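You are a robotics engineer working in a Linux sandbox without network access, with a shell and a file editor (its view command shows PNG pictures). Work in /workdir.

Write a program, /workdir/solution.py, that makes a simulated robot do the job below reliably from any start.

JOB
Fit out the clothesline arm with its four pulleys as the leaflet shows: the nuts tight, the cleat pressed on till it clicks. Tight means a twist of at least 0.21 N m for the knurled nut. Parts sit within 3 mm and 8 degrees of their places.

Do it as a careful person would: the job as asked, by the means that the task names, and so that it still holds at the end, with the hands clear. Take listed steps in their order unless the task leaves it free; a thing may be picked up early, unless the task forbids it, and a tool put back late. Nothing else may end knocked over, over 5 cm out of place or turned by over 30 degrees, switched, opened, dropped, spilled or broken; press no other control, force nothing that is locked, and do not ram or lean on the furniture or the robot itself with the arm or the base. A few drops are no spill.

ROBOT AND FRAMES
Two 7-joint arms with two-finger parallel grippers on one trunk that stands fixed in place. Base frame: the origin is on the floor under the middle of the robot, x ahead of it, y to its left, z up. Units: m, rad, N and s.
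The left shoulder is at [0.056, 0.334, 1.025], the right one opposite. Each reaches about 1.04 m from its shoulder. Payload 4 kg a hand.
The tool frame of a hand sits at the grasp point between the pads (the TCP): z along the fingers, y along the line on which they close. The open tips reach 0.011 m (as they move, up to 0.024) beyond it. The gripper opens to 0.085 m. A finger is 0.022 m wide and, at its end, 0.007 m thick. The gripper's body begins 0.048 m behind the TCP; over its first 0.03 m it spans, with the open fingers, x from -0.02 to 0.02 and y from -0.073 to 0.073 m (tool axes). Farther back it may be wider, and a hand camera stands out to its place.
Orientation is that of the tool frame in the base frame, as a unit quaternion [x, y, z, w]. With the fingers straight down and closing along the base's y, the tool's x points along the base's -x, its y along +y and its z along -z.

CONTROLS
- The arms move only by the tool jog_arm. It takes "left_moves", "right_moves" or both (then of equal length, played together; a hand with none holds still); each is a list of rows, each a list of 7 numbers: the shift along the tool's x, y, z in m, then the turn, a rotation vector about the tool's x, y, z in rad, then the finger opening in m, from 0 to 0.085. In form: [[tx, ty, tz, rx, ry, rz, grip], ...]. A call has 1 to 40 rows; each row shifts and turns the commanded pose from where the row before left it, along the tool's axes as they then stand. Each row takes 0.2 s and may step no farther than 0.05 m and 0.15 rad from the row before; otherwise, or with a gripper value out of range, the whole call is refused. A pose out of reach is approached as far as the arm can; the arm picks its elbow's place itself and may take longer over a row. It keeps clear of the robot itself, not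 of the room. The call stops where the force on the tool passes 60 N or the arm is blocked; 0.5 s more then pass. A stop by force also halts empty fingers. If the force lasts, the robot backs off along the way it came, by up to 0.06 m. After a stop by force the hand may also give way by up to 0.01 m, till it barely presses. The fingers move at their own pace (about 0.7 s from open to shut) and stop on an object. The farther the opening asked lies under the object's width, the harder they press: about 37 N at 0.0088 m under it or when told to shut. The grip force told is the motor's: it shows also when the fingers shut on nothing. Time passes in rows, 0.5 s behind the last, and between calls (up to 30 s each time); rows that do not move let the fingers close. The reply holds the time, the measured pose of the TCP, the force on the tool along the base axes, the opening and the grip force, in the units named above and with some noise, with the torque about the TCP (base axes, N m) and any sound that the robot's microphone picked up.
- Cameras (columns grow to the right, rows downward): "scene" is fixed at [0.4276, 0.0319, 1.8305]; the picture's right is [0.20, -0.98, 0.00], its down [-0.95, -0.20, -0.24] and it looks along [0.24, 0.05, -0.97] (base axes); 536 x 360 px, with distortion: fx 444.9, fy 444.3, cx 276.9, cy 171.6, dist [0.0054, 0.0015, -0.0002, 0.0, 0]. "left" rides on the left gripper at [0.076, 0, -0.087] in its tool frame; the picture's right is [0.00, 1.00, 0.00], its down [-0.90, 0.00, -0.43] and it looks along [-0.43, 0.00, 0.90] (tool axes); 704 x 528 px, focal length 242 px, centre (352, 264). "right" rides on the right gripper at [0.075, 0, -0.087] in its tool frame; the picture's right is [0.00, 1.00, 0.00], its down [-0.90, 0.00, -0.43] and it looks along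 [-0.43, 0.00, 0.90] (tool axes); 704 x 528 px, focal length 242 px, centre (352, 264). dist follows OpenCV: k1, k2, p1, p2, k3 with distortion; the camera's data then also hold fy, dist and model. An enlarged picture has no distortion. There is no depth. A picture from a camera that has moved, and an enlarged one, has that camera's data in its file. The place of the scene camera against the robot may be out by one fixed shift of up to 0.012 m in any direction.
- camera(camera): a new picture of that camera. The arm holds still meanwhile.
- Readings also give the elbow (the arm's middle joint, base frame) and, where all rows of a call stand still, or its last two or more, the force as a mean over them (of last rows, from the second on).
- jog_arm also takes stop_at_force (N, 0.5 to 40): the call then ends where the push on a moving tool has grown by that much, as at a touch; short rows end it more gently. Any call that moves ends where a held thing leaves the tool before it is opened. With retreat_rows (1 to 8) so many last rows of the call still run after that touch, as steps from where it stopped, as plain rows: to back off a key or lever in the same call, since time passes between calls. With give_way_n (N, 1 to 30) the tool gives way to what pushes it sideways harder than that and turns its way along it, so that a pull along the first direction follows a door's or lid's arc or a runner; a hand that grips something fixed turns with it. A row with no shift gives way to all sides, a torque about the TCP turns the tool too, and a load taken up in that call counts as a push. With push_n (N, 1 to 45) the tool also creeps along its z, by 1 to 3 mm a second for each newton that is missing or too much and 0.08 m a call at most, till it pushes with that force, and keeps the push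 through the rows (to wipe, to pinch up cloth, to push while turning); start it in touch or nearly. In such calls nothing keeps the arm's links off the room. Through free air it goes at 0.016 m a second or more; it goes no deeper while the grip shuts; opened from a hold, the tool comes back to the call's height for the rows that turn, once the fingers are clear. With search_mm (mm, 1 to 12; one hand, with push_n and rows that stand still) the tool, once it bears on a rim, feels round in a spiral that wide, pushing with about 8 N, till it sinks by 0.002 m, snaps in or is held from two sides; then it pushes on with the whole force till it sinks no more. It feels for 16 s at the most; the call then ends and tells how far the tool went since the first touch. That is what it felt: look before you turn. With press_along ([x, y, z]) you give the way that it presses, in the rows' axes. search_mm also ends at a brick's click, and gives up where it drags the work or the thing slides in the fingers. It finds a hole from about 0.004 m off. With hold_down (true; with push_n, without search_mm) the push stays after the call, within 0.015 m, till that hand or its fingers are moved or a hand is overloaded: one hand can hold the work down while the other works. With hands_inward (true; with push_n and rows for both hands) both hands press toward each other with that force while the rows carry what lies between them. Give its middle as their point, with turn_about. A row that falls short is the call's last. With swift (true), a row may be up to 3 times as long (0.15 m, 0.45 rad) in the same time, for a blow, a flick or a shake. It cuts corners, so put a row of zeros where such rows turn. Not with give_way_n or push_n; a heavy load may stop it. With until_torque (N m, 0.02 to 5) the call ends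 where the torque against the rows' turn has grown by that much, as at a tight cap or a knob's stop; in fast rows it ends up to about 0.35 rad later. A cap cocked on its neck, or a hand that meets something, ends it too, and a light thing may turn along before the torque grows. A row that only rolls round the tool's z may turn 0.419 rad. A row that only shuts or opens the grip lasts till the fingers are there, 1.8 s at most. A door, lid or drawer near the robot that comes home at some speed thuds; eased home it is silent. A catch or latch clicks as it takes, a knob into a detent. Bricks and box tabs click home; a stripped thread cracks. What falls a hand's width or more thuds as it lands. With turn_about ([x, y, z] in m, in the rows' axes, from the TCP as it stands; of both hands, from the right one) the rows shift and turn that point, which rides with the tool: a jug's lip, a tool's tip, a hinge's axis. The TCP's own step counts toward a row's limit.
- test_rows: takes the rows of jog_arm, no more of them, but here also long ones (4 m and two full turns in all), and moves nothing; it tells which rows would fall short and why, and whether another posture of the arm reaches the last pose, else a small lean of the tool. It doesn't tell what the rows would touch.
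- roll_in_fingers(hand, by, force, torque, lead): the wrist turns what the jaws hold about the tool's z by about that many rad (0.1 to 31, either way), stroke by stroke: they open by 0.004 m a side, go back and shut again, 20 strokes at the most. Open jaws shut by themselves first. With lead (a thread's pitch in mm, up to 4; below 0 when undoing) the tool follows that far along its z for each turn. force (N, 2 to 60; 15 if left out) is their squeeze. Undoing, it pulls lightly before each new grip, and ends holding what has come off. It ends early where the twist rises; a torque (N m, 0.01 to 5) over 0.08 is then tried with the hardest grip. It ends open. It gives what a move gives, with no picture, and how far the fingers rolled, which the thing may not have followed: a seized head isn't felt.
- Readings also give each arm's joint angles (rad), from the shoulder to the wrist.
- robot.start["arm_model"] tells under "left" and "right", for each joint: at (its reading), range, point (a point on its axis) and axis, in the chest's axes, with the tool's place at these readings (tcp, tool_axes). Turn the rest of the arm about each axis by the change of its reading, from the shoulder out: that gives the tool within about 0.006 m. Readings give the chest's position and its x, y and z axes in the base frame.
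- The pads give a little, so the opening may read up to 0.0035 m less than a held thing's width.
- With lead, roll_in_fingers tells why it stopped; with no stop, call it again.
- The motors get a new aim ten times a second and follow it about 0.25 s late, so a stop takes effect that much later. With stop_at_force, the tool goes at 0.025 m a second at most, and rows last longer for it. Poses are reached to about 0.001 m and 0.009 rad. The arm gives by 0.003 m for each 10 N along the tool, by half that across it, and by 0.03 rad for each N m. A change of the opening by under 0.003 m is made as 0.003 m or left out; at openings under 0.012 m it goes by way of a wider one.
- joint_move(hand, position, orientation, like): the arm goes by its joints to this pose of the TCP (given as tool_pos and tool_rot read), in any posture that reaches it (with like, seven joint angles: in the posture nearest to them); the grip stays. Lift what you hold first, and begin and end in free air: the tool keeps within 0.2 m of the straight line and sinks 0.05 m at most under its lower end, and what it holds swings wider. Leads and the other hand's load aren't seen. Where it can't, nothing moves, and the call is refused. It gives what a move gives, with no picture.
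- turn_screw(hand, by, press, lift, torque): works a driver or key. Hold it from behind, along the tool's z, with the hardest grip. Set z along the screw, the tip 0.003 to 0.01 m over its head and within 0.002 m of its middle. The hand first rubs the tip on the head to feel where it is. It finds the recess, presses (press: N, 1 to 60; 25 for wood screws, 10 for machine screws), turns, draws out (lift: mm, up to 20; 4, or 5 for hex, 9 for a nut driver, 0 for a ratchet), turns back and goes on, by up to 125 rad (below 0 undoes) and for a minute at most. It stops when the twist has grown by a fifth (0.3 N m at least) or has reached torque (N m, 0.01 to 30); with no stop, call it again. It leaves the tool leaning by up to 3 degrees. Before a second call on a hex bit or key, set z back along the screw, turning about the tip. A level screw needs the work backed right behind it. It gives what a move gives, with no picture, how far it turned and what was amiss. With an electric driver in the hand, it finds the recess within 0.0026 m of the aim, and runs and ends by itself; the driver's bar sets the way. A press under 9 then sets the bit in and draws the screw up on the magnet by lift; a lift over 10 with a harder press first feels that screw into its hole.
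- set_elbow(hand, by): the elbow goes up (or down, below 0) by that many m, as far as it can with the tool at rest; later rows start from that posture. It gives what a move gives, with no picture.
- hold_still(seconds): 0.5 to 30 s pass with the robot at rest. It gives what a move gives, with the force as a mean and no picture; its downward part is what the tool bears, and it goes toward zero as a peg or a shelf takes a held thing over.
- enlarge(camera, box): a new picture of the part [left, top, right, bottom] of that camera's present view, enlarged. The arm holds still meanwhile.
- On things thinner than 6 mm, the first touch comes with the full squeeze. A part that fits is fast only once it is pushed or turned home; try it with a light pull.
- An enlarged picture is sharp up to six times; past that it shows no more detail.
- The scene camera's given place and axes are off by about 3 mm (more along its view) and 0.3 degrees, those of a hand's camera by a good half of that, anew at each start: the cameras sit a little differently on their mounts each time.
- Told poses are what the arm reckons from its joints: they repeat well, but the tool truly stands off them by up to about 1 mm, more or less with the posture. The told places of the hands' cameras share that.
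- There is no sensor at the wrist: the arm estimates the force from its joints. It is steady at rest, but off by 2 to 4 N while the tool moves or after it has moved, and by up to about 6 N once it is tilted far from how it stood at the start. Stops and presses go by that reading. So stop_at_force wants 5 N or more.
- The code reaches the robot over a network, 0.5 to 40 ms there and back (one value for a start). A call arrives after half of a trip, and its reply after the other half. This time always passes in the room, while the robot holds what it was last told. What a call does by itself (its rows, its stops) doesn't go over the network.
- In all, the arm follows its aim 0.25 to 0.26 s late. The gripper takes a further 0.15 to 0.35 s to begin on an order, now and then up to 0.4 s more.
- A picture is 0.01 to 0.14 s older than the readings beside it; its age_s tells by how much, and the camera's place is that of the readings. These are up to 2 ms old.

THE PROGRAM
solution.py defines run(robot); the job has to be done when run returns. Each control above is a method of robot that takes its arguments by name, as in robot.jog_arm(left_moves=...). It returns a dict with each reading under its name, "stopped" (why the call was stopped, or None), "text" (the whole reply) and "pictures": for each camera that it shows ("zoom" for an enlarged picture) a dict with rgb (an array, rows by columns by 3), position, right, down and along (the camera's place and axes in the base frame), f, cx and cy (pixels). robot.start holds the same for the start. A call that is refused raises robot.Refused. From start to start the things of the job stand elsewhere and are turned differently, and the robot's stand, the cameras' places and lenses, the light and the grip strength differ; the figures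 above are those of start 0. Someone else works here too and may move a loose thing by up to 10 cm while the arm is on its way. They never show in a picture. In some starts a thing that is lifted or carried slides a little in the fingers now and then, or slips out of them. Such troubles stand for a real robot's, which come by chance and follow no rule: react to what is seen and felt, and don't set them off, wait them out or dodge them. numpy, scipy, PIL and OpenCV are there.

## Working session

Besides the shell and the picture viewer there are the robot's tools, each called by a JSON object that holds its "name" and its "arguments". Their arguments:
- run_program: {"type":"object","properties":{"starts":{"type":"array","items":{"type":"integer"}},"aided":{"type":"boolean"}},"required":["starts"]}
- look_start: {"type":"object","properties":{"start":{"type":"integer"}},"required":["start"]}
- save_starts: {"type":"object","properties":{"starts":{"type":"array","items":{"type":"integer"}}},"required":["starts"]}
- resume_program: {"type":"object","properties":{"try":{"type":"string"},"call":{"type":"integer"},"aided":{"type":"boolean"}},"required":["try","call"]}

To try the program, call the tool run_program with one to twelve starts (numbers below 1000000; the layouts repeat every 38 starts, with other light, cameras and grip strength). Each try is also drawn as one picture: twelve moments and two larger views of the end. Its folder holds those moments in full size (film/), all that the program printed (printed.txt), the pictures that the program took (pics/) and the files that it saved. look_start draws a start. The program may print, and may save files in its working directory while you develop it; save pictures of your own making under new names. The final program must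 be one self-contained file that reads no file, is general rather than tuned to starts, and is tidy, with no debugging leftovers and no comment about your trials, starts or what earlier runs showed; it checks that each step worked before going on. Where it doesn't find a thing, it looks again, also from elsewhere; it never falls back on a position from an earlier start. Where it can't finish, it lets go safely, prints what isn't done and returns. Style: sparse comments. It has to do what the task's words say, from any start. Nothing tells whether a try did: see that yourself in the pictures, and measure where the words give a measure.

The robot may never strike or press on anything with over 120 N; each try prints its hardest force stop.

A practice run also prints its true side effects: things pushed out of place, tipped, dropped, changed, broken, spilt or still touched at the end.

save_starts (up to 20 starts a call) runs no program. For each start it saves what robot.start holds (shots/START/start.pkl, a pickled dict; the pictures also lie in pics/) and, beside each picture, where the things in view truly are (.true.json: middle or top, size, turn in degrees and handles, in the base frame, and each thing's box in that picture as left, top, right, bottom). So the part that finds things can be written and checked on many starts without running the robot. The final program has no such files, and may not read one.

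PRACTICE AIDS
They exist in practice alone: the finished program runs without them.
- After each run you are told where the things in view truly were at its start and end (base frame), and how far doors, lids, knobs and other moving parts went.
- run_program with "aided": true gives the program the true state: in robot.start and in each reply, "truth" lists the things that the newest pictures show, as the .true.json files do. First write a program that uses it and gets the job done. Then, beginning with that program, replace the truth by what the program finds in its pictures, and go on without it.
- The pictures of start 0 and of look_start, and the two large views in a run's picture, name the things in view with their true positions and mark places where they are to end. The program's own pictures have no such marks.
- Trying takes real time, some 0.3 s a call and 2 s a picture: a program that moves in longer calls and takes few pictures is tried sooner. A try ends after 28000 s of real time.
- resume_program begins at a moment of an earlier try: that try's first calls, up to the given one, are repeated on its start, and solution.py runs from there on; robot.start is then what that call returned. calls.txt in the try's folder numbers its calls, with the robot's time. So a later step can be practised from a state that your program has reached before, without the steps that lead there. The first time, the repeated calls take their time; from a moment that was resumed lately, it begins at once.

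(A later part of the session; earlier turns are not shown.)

```bash
cd /workdir/dev && wc -l p1_vision.py p2_hand.py p3_job.py && cat p1_vision.py
```

```text
  342 p1_vision.py
  264 p2_hand.py
  542 p3_job.py
 1148 total
"""Fits out the clothesline arm: bushes, pulleys, guards, knurled nuts, then the cleat.

The clothesline arm is called the rail here, to tell it from the robot's arms. A thing's
pose is that of the middle of its top face; the jaws close along its y axis.
"""
import re
from dataclasses import dataclass, replace

import cv2
import numpy as np
from scipy.optimize import least_squares
from scipy.spatial.transform import Rotation

MM = 1e-3
UP = np.array([0.0, 0.0, 1.0])
TABLE = 0.740
TRAY_FLOOR = 0.744


def wrap(angle, period=2 * np.pi):
    return (angle + period / 2) % period - period / 2


def turn(vector):
    return Rotation.from_rotvec(vector).as_matrix()


def norm(vector):
    return float(np.linalg.norm(vector))


def flat(vector):
    return np.array([vector[0], vector[1], 0.0])


def at_height(point, z):
    return np.array([point[0], point[1], z])


# ---------------------------------------------------------------- shapes

def ring(radius, z=0.0, count=48):
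    """Edge samples as rows of point and tangent, with the face to their left; sizes in mm."""
    a = np.arange(count) * 2 * np.pi / count
    points = np.c_[radius * np.cos(a), radius * np.sin(a), np.full(count, z)]
    return np.c_[points * MM, -np.sin(a), np.cos(a), np.zeros(count)]


def hole(radius):
    return ring(radius) * (1, 1, 1, -1, -1, 1)


def line(start, end, z=0.0, spacing=1.5):
    start, end = np.array([*start, z], float), np.array([*end, z], float)
    count = max(4, int(norm(end - start) / spacing))
    share = (np.arange(count) + 1.0) / (count + 1)
    tangent = (end - start) / norm(end - start)
    return np.c_[(start + np.outer(share, end - start)) * MM, np.tile(tangent, (count, 1))]


def outline(quarter, z=0.0, spacing=1.5):
    """A polygon that is symmetric about both axes, from its corners in the first quadrant."""
    half = list(quarter) + [(-x, y) for x, y in reversed(quarter)]
    corners = half + [(-x, -y) for x, y in half]
    return np.vstack([line(a, b, z, spacing) for a, b in zip(corners, corners[1:] + corners[:1])])


@dataclass(frozen=True, eq=False)
class Kind:
    name: str
    edges: np.ndarray
    height: float
    half: tuple            # half of the footprint along x and y
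    period: float = 0.0    # turn after which it looks the same; 0 for round things
    colour: str = ""
    face: float = 0.0      # a radius on which the top face shows its colour
    width: float = 0.0     # between the jaws
    margin: float = 0.0    # of the open jaws, on each side
    tips: float = 0.0      # lowest point of the fingers above the foot
    seat: float = 0.0      # top face above the table once it is mounted


BUSH = Kind("bush", np.vstack([hole(4.35), ring(6.2), ring(11, -17)]), 19 * MM,
            (11 * MM, 11 * MM), 0, "brass", 5.3 * MM, 14 * MM, 8 * MM, 4 * MM, 37 * MM)
PULLEY = Kind("pulley", np.vstack([hole(8.35), ring(26, count=96)]), 15 * MM,
              (27 * MM, 27 * MM), 0, "green", 17 * MM, 54 * MM, 5 * MM, 1.5 * MM, 35 * MM)
GUARD = Kind("guard", np.vstack([hole(4.6), outline([(12, 32.5)])]), 29 * MM,
             (12 * MM, 32.5 * MM), np.pi, "grey", 8 * MM, 65 * MM, 4 * MM, 13 * MM, 39.5 * MM)
NUT = Kind("nut", np.vstack([hole(4.35), ring(13.1)]), 16 * MM,
           (14 * MM, 14 * MM), 0, "grey", 9 * MM, 28 * MM, 6 * MM, 4 * MM, 55.5 * MM)
CLEAT = Kind("cleat", outline([(36, 4), (10, 8)]), 23.5 * MM,
             (36 * MM, 8 * MM), np.pi, "red", 4 * MM, 19 * MM, 6 * MM, 9 * MM, 41.5 * MM)
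PARTS = (BUSH, PULLEY, GUARD, NUT, CLEAT)

STUD = Kind("stud", np.vstack([ring(3), ring(4, -1)]), 47 * MM, (4 * MM, 4 * MM),
            width=8 * MM, margin=10 * MM, tips=21 * MM)
PEG = Kind("peg", np.vstack([outline([(3, 5)], 0, 0.5), outline([(4, 6)], -2, 0.5)]), 28 * MM,
           (4 * MM, 6 * MM), np.pi)
TRAY = Kind("tray", outline([(120, 110)], 0, 4), 12 * MM, (120 * MM, 110 * MM), np.pi)

# The rail's origin is the foot of the stud next to the wall plate; x points to its free end.
PLACES = np.array([0, 80, 160, 240, 295]) * MM
TUBE = Kind("tube", outline([(182, 28.5)], 0, 2), 18 * MM, (182 * MM, 29 * MM), np.pi)
TUBE_MIDDLE = 130 * MM


@dataclass(eq=False)
class Thing:
    kind: Kind
    pos: np.ndarray
    rot: np.ndarray
    score: float = 0.0

    @property
    def yaw(self):
        return float(np.arctan2(self.rot[1, 0], self.rot[0, 0]))

    @property
    def foot(self):
        return self.pos - self.kind.height * self.rot[:, 2]

    def point(self, x=0.0, y=0.0, z=0.0):
        return self.pos + self.rot @ (x, y, z)

    def distance(self, points):
        """From the block or cylinder that the thing fills down to the table; below 0 within."""
        local = (points - self.pos) @ self.rot
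        if self.kind.period:
            out = np.abs(local[..., :2]) - self.kind.half
            side = np.linalg.norm(np.maximum(out, 0), axis=-1) + np.minimum(out.max(axis=-1), 0)
        else:
            side = np.linalg.norm(local[..., :2], axis=-1) - self.kind.half[0]
        return np.maximum(side, local[..., 2])


def upright(kind, pos, yaw=0.0, score=0.0):
    return Thing(kind, np.array(pos, float), turn(yaw * UP), score)


def block(top, half, yaw):
    return upright(Kind("block", None, top[2] - TABLE, half, np.pi), top, yaw)


# ---------------------------------------------------------------- vision

class View:
    """A picture with the pose of the camera; the columns of rot are right, down and along."""

    def __init__(self, picture, pos, rot):
        self.rgb = picture["rgb"]
        self.image = cv2.GaussianBlur(np.sqrt(self.rgb.astype(np.float32) / 255 + 0.01), (0, 0), 0.9)
        self.pos, self.rot = pos, rot
        self.f, self.centre = picture["f"], np.array([picture["cx"], picture["cy"]])
        self.size = np.array(self.rgb.shape[1::-1])

    def project(self, points):
        local = (points - self.pos) @ self.rot
        return self.centre + self.f * local[..., :2] / np.maximum(local[..., 2:], 1e-3)

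    def inside(self, pixels, border=3):
        return np.all((pixels > border) & (pixels < self.size - 1 - border), axis=-1)

    def sample(self, pixels):
        pixels = np.clip(pixels, -5, 5000).astype(np.float32)
        return cv2.remap(self.image, pixels[..., 0], pixels[..., 1], cv2.INTER_LINEAR,
                         borderMode=cv2.BORDER_REPLICATE)

    def colour(self, points):
        return np.median(self.sample(self.project(points)[None])[0] ** 2, axis=0)

    def slopes(self, corner, shape, cell, z):
        """Edges on the level z as complex numbers of twice their direction, cell by cell."""
        x, y = (corner[i] + cell * np.arange(shape[i]) for i in (0, 1))
        pixels = self.project(np.stack(np.broadcast_arrays(x[:, None], y[None], z), -1))
        plan = self.sample(pixels)
        slope = (cv2.Sobel(plan, cv2.CV_32F, 0, 1) + 1j * cv2.Sobel(plan, cv2.CV_32F, 1, 0)) / 8
        seen = self.inside(pixels)
        return (slope ** 2).sum(2) * seen, seen


def match(view, kind, centre, span, cell, yaws=(0.0,), count=1):
    """The best upright poses within span of centre, by how well the picture's edges agree."""
    pad = int(np.linalg.norm(kind.edges[:, :2], axis=1).max() / cell) + 2
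    cells = (np.broadcast_to(span, 2) / cell).astype(int)
    shape = [cv2.getOptimalDFTSize(int(n)) for n in 2 * (cells + pad) + 1]
    corner = centre[:2] - (cells + pad) * cell
    levels = np.unique(kind.edges[:, 2])
    spectra = []
    for z in levels:
        field = view.slopes(corner, shape, cell, centre[2] + z)[0]
        strength = np.sqrt(np.abs(field))
        field = field / (strength * (strength + 0.02) + 1e-9)
        spectra.append(np.fft.fft2(field.astype(np.complex64)))
    best = np.full(2 * cells + 1, -1.0)
    best_yaw = np.zeros(best.shape)
    for yaw in yaws:
        total = 0
        for z, spectrum in zip(levels, spectra):
            edges = kind.edges[kind.edges[:, 2] == z]
            points = (edges[:, 0] + 1j * edges[:, 1]) * np.exp(1j * yaw) / cell
            pattern = np.zeros(shape, np.complex64)
            np.add.at(pattern, (np.rint(points.real).astype(int), np.rint(points.imag).astype(int)),
                      -((edges[:, 3] + 1j * edges[:, 4]) * np.exp(1j * yaw)) ** 2)
            total = total + spectrum * np.conj(np.fft.fft2(pattern))
        score = np.fft.ifft2(total).real[pad:, pad:][:best.shape[0], :best.shape[1]] / len(kind.edges)
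        best_yaw[score > best] = yaw
        best = np.maximum(best, score)
    found, apart = [], max(2, int(min(kind.half) / cell))
    for _ in range(count):
        i, j = np.unravel_index(best.argmax(), best.shape)
        pos = [*(corner + cell * (np.array([i, j]) + pad)), centre[2]]
        found.append(upright(kind, pos, best_yaw[i, j], float(best[i, j])))
        best[max(0, i - apart):i + apart + 1, max(0, j - apart):j + apart + 1] = -1
    return found


def right_colour(view, thing):
    kind = thing.kind
    face = view.colour(thing.pos + ring(kind.face / MM)[:, :3] @ thing.rot.T)
    bore = view.colour(thing.pos + ring(2.5)[:, :3] @ thing.rot.T)
    red, green, blue = face
    return {"brass": red > 1.5 * blue and green > 1.25 * blue and red > 0.9 * green,
            "green": green > 1.25 * red and green > 1.1 * blue,
            "red": red > 1.2 * green and red > 1.2 * blue and green < 1.4 * blue,
            "grey": face.max() < 1.4 * face.min() and bore.sum() < 0.85 * face.sum()}[kind.colour]


def trace(view, points, tangents, reach):
    """For each model point the first edge met on leaving the face: pixel, normal and strength."""
    pixels = view.project(points)
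    along = view.project(points + 0.1 * MM * tangents) - pixels
    along /= np.linalg.norm(along, axis=1, keepdims=True)
    across = np.c_[-along[:, 1], along[:, 0]]
    width = max(2, int(reach * view.f / norm(points.mean(0) - view.pos)))
    steps = np.arange(-width - 2, width + 3)
    scan = pixels[:, None] + steps[None, :, None] * across[:, None]
    profile = sum(view.sample(scan + k * along[:, None]) for k in (-2, 0, 2)) / 3
    slope = np.linalg.norm(profile[:, 2:] - profile[:, :-2], axis=2)
    middle = slope[:, 1:-1]
    peaks = middle * ((middle >= slope[:, :-2]) & (middle >= slope[:, 2:]))
    belief = peaks ** 3 / (peaks ** 3 + 0.018 ** 3) * np.exp(-0.3 * (steps[2:-2] / width) ** 2)
    index = np.argmax(belief / (1 - 0.9 * belief) * np.cumprod(1 - 0.9 * belief, axis=1), axis=1)
    rows = np.arange(len(points))
    a, b, c = (slope[rows, index + k] for k in range(3))
    offset = steps[index + 2] + np.clip(0.5 * (a - c) / np.minimum(a - 2 * b + c, -1e-6), -1, 1)
    return pixels + offset[:, None] * across, across, peaks[rows, index]


def in_sight(view, thing, hand):
    """Which edge samples neither the thing itself nor the fingers hide."""
    points = thing.pos + thing.kind.edges[:, :3] @ thing.rot.T
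    rays = points[:, None] + np.linspace(0.004, 0.5, 60)[None, :, None] * (view.pos - points)[:, None]
    seen = view.inside(view.project(points), 6)
    if thing.kind in (BUSH, STUD, PEG):
        local = (rays - thing.pos) @ thing.rot
        core = {BUSH: 7.3, STUD: 3.0, PEG: 3.0}[thing.kind] * MM
        seen &= ~np.any((np.hypot(local[..., 0], local[..., 1]) < core) & (local[..., 2] < -0.3 * MM), axis=1)
    if hand is not None:
        seen &= ~np.any(hand.covers(rays), axis=1)
    return seen


def refine(view, thing, shift, tilt=(0, 0), hand=None, size=0.007, reaches=(1.0, 0.6, 0.35)):
    """Fits the thing's edges to the picture.

    shift (mm) and tilt (rad) tell how far the pose may be off along and about the thing's
    axes, size how far its apparent size may be. The result's score is the share of its edges
    that the picture bears out.
    """
    loose = np.array([*np.multiply(shift, MM), *tilt, 0.03 if thing.kind.period else 0, size])
    free = loose > 0

    def posed(values, points):
        change = np.zeros(7)
        change[free] = values * loose[free]
        pose = Thing(thing.kind, thing.pos + thing.rot @ change[:3], thing.rot @ turn(change[3:6]))
        return pose, pose.pos + (1 + change[6]) * points @ pose.rot.T

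    values, fit = np.zeros(free.sum()), thing
    to_mm = norm(thing.pos - view.pos) / view.f / MM
    for reach in reaches:
        edges = thing.kind.edges[in_sight(view, fit, hand)]
        if len(edges) < 0.3 * len(thing.kind.edges):
            return replace(fit, score=0.0)
        pixels, across, strength = trace(view, posed(values, edges[:, :3])[1], edges[:, 3:] @ fit.rot.T, reach * MM)
        weight = np.minimum(strength / 0.04, 1.0) * 40 / np.sqrt(len(edges))

        def gaps(values):
            return to_mm * np.sum((view.project(posed(values, edges[:, :3])[1]) - pixels) * across, axis=1)

        for _ in range(3):
            trust = weight / np.sqrt(1 + (gaps(values) / (0.3 * reach)) ** 2)
            values = least_squares(lambda v: np.r_[trust * gaps(v), v], values, method="lm").x
        fit = posed(values, edges[:, :3])[0]
    close = np.abs(gaps(values)) < max(0.2, 0.8 * to_mm)
    fit.score = float(np.mean(close & (strength > 0.018)))
    return fit


def locate(view, thing, span, hand=None, swing=0.2):
    """The upright thing's exact pose, if it lies within span of where it is thought to be."""
    kind = thing.kind
    yaws = thing.yaw + (np.arange(-swing, swing + 0.01, 0.05) if kind.period else np.zeros(1))
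    small = max(kind.half) < 10 * MM
    rough = match(view, kind, thing.pos, span, (0.25 if small else 0.5) * MM, yaws)[0]
    if small:
        return refine(view, rough, (1, 1, 0), hand=hand, size=0.03, reaches=(0.5, 0.35))
    return refine(view, rough, (2, 2, 0.5), hand=hand)


def all_yaws(kind, step):
    return np.arange(0, kind.period, step) if kind.period else (0.0,)


def scan_parts(view, centre, span):
    """The upright parts in a picture from high up."""
    found = []
    for kind in PARTS:
        top = at_height(centre, TRAY_FLOOR + kind.height)
        found += [thing for thing in match(view, kind, top, span, MM, all_yaws(kind, np.radians(4)), count=12)
                  if thing.score > 0.5 and right_colour(view, thing)]
    parts = []
    for thing in sorted(found, key=lambda thing: -thing.score):
        if all(other.distance(thing.foot) > 0.5 * min(thing.kind.half) for other in parts):
            parts.append(thing)
    return parts


def scan_rail(view, centre, span, before=None):
    """The likeliest poses of the rail, each turned as it was before or else as its studs show."""
    posts = np.array([(x + dx * MM, dy * MM, z * MM) for x in PLACES[:4] for z in range(4, 31, 2)
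                      for dx, dy in ((0, 0), (3, 0), (-3, 0), (0, 3), (0, -3))]).reshape(-1, 5, 3)

    def merit(rail):
        if before is not None:
            return np.cos(rail.yaw - before.yaw)
        return view.sample(view.project(rail.pos + posts @ rail.rot.T)).std(axis=1).mean()

    top = at_height(centre, TABLE + TUBE.height)
    tubes = match(view, TUBE, top, span, 2 * MM, all_yaws(TUBE, np.radians(1)), count=2)
    return [max((upright(TUBE, tube.point(-side * TUBE_MIDDLE), tube.yaw + (side < 0) * np.pi, tube.score)
                 for side in (1, -1)), key=merit) for tube in tubes if tube.score > 0.35]
```

```bash
cd /workdir/dev && cat p2_hand.py
```

```text
# ---------------------------------------------------------------- hands

SHOULDER = np.array([0.056, 0.334, 1.025])
WRIST = 0.3095            # behind the TCP
REACH = 0.708             # from shoulder to wrist, with some bend left in the elbow
STRETCH = 0.722
OPEN = 0.085
LENS = np.array([0.0755, 0.0, -0.087])
LENS_AXES = np.array([[0, -0.9026, -0.4304], [1, 0, 0], [0, -0.4304, 0.9026]])
DOWN = np.diag([1.0, -1.0, -1.0])
CLEAR = TABLE + 0.068     # nothing on the table near the work is as high as this
HOVER = CLEAR + 0.025     # for the TCP of an empty hand
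GIVE = 0.8 * MM           # of the outstretched arm, for each newton


class Trouble(Exception):
    """A step that did not work out and is worth another try."""


class Unfinished(Exception):
    """The job cannot go on."""


@dataclass(eq=False)
class Pose:
    pos: np.ndarray
    rot: np.ndarray

    def shifted(self, by):
        return Pose(self.pos + by, self.rot)

    def at(self, z):
        return Pose(at_height(self.pos, z), self.rot)

    @property
    def angles(self):
        return Rotation.from_matrix(self.rot @ DOWN).as_euler("ZXY")

    @property
    def heading(self):
        """Level direction from the fingers to the camera's side."""
        azimuth = self.angles[0]
        return np.array([np.cos(azimuth), np.sin(azimuth), 0.0])


def tool_axes(azimuth, lean=0.0):
    """Fingers down, the camera toward azimuth; lean swings the fingertips that way."""
    return turn(azimuth * UP) @ turn([0, -lean, 0]) @ DOWN


def fingertip(width):
    """How far the tips reach beyond the TCP at this opening."""
    return np.sqrt(0.0575 ** 2 - (width / 2 - 0.0055) ** 2) - 0.033


def gripper_points(width):
    """Points on the fingers, body and camera, in the tool frame."""
    tip, points = fingertip(width), []
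    for back, thick in ((0, 7), (8, 13), (20, 13), (38, 13), (44, 30)):
        points += [(x * MM, side * (width / 2 + share * thick * MM), tip - back * MM)
                   for x in (-11, -5, 0, 5, 11) for side in (-1, 1) for share in (0, 1)]
    points += [(x, y, -0.048) for x in (-0.02, 0.02) for y in np.linspace(-0.073, 0.073, 9)]
    points += [LENS + (x, y, 0.015) for x in (-0.02, 0.025) for y in (-0.025, 0, 0.025)]
    return np.array(points)


class Hand:
    def __init__(self, robot, side):
        self.robot, self.side = robot, side
        self.sign = 1 if side == "left" else -1
        self.shoulder = SHOULDER * (1, self.sign, 1)
        self.lens, self.lens_axes = LENS, LENS_AXES
        self.optics = robot.start["pictures"][side]
        self.grip = OPEN
        self.held = None      # the pose in the tool frame of what the hand carries
        self.clicks = 0
        self.read(robot.start)
        self.aim = self.pose

    def read(self, reply):
        self.pose = Pose(np.array(reply[f"{self.side}_tool_pos"]),
                         Rotation.from_quat(reply[f"{self.side}_tool_rot"]).as_matrix())
        self.width = reply[f"{self.side}_grip_width"]
        self.force = reply[f"{self.side}_ft_force"][2]
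        self.clicks += bool(re.search("heard:.*(click|snap)", reply["text"]))
        self.roll = -self.sign * reply[f"{self.side}_joint angles"][6]
        return reply

    def bearing(self, point):
        return float(np.arctan2(point[1] - self.shoulder[1], point[0] - self.shoulder[0]))

    def span(self, pose):
        return norm(pose.pos - WRIST * pose.rot[:, 2] - self.shoulder)

    def within_reach(self, pose):
        arm = pose.pos - WRIST * pose.rot[:, 2] - self.shoulder
        level = np.sqrt(STRETCH ** 2 - arm[2] ** 2)
        return pose.shifted(-flat(arm) * max(0.0, 1 - level / norm(flat(arm))))

    def rows(self, poses, step):
        rows, last, angles = [], self.aim, self.aim.angles
        angles[0] = self.roll + wrap(angles[0] - self.roll)
        pos = last.pos
        for goal in poses:
            aim = goal.angles
            if abs(wrap(aim[0] - angles[0])) < 0.2:
                aim[0] = angles[0] + wrap(aim[0] - angles[0])
            else:
                aim[0] = self.bearing(goal.pos) + wrap(aim[0] - self.bearing(goal.pos))
            count = max(1, int(np.ceil(max(norm(goal.pos - pos) / step, norm(aim - angles) / 0.125))))
            for share in np.arange(1, count + 1) / count:
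                axes = Rotation.from_euler("ZXY", angles + share * (aim - angles)).as_matrix() @ DOWN
                pose = self.within_reach(Pose(pos + share * (goal.pos - pos), axes))
                shift = pose.pos - last.pos
                pose.pos = last.pos + shift * min(1.0, 0.049 / max(norm(shift), 1e-9))
                rows.append([*(last.rot.T @ (pose.pos - last.pos)),
                             *Rotation.from_matrix(last.rot.T @ pose.rot).as_rotvec(), self.grip])
                last = pose
            pos, angles = goal.pos, aim
        return rows

    def jog(self, rows, **options):
        """Rows start from the commanded pose; aim follows it, averaging out the arm's scatter."""
        rows = np.array(rows, float)
        reply = self.read(self.robot.jog_arm(**{f"{self.side}_moves": rows.tolist()}, **options))
        for row in rows:
            self.aim = Pose(self.aim.pos + self.aim.rot @ row[:3], self.aim.rot @ turn(row[3:6]))
        shift = self.pose.pos - self.aim.pos
        twist = Rotation.from_matrix(self.aim.rot.T @ self.pose.rot).as_rotvec()
        if reply["stopped"]:
            share = 1.0
        elif "stop_at_force" in options and norm(shift) > 1.2 * MM:
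            share = 0.0
        else:
            share = 1.0 if norm(shift) > 3 * MM or norm(twist) > 0.025 else 0.35
        self.aim = Pose(self.aim.pos + share * shift, self.aim.rot @ turn(share * twist))
        return reply

    def move(self, *poses, step=0.04, **options):
        rows = self.rows(poses, step)
        for first in range(0, len(rows), 40):
            reply = self.jog(rows[first:first + 40], **options)
            if reply["stopped"]:
                break
        return reply

    def travel(self, goal, floor, step=0.04):
        """Goes to goal, with the TCP no lower than floor wherever it moves sideways."""
        path = [goal]
        if goal.pos[2] < floor:
            path.insert(0, goal.at(floor))
        if self.pose.pos[2] < floor - 3 * MM:
            path[:0] = [self.aim.at(floor)] * 2
        stopped = self.move(*path, step=step)["stopped"]
        if stopped or norm(self.pose.pos - self.within_reach(goal).pos) > 5 * MM:
            raise Trouble(f"the {self.side} hand did not get there: {stopped or 'out of reach'}")

    def lower(self, goal, force, step=2.5 * MM):
        """Goes down toward goal till it pushes with force; returns how far above goal it ends."""
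        self.move(goal.shifted(-(MM + GIVE * force) * UP), step=step, stop_at_force=force)
        self.ease_off()
        return self.pose.pos[2] - goal.pos[2]

    def bear_down(self, goal, force):
        """Like lower, step by step, for more force than the arm stops at."""
        rest = self.force
        self.move(self.aim.shifted(-0.6 * GIVE * force * UP), step=4 * MM, stop_at_force=40)
        for _ in range(16):
            if self.force - rest > force or self.pose.pos[2] < goal.pos[2]:
                break
            if self.move(self.aim.shifted(-3 * MM * UP), stop_at_force=40)["stopped"]:
                break
        self.ease_off()
        return self.pose.pos[2] - goal.pos[2]

    def ease_off(self):
        if self.pose.pos[2] > self.aim.pos[2] + 1.2 * MM:
            self.move(self.aim.at(self.pose.pos[2]))

    def rise(self, z):
        if self.pose.pos[2] < z - 3 * MM:
            self.move(self.aim.at(z), step=0.02)

    def set_grip(self, width):
        self.grip = float(np.clip(width, 0, OPEN))
        return self.jog([[0, 0, 0, 0, 0, 0, self.grip]])

    def turn_rows(self, angle, grip):
        count = int(np.ceil(abs(angle) / 0.41))
        return [[0, 0, 0, 0, 0, angle / count, grip]] * count

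    def roll_in_fingers(self, **options):
        reply = self.read(self.robot.roll_in_fingers(hand=self.side, **options))
        self.aim, self.grip = self.pose, min(self.width, OPEN)
        return reply

    def camera(self):
        return self.pose.pos + self.pose.rot @ self.lens, self.pose.rot @ self.lens_axes

    def look(self, point, radius):
        """An enlarged picture of what lies within radius of the point."""
        pos, rot = self.camera()
        local = (point - pos) @ rot
        size = np.array(self.optics["rgb"].shape[1::-1])
        middle = self.optics["f"] * local[:2] / local[2] + (self.optics["cx"], self.optics["cy"])
        half = np.clip(radius * self.optics["f"] / local[2] / size[1], 1 / 12, 1 / 2) * size
        middle = np.clip(middle, half, size - half)
        box = [int(round(v)) for v in (*(middle - half), *(middle + half))]
        return View(self.robot.enlarge(camera=self.side, box=box)["pictures"]["zoom"], pos, rot)

    def covers(self, points):
        x, y, z = np.moveaxis((points - self.pose.pos) @ self.pose.rot, -1, 0)
        out = np.abs(y) - self.width / 2
        return (np.abs(x) < 12 * MM) & (out > -0.5 * MM) & (out < 25 * MM) & (z < fingertip(self.width) + MM)

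    def carried(self, thing):
        """The thing's pose in the tool frame."""
        return replace(thing, pos=(thing.pos - self.pose.pos) @ self.pose.rot, rot=self.pose.rot.T @ thing.rot)

    @property
    def load(self):
        """The pose in the base frame of what the hand carries."""
        held = self.held
        return replace(held, pos=self.pose.pos + self.pose.rot @ held.pos, rot=self.pose.rot @ held.rot)

    def park(self):
        rest = Pose(np.array([0.38, 0.50 * self.sign, 0.98]), tool_axes(0.0))
        if norm(rest.pos - self.pose.pos) > 0.01:
            self.travel(rest, HOVER + 0.02)


def calibrate(hand, target):
    """Finds how the camera sits on the hand from views of one round part."""
    kind, bearing = target.kind, hand.bearing(target.pos)
    shots = []
    for azimuth, lean, back, rise in ((-1.5, 0, 0, 0), (-0.7, 0, 0.07, 0), (-0.5, 0.4, 0.02, 0), (0, 0, 0.02, 0.06),
                                      (0.5, 0.4, 0.02, 0), (0.7, 0, 0.07, 0), (1.5, 0, 0, 0)):
        pose = Pose(at_height(target.pos, HOVER + rise), tool_axes(bearing + azimuth, lean))
        hand.travel(pose.shifted(-back * pose.heading), HOVER)
        view = hand.look(target.pos, kind.half[0] + 12 * MM)
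        rough = match(view, kind, target.pos, 13 * MM, 0.5 * MM)[0]
        fit = refine(view, rough, (10, 10, 15), hand=hand, size=0, reaches=(1.6, 1.0, 0.6, 0.35))
        if fit.score > 0.6:
            shots.append((hand.pose, (fit.pos - view.pos) @ view.rot))
        elif not shots:
            return False

    def errors(values):
        lens, axes = LENS + values[:3] * MM, LENS_AXES @ turn(values[3:6] * MM)
        rows = [values[:3] / 5, values[3:6] / 6, [values[8] / 0.7, values[9] / 8]]
        for pose, seen in shots:
            ray = pose.rot @ axes @ seen
            gap = (pose.pos + pose.rot @ lens + ray * (1 + values[9] * MM) - target.pos) / MM - values[6:9]
            ray /= norm(ray)
            rows.append((gap - 0.7 * (gap @ ray) * ray) / 0.15)
        return np.concatenate(rows)

    result = least_squares(errors, np.zeros(10), loss="soft_l1")
    if len(shots) < 6 or np.percentile(np.abs(result.fun), 90) > 4:
        return False
    hand.lens, hand.lens_axes = LENS + result.x[:3] * MM, LENS_AXES @ turn(result.x[3:6] * MM)
    return True
```

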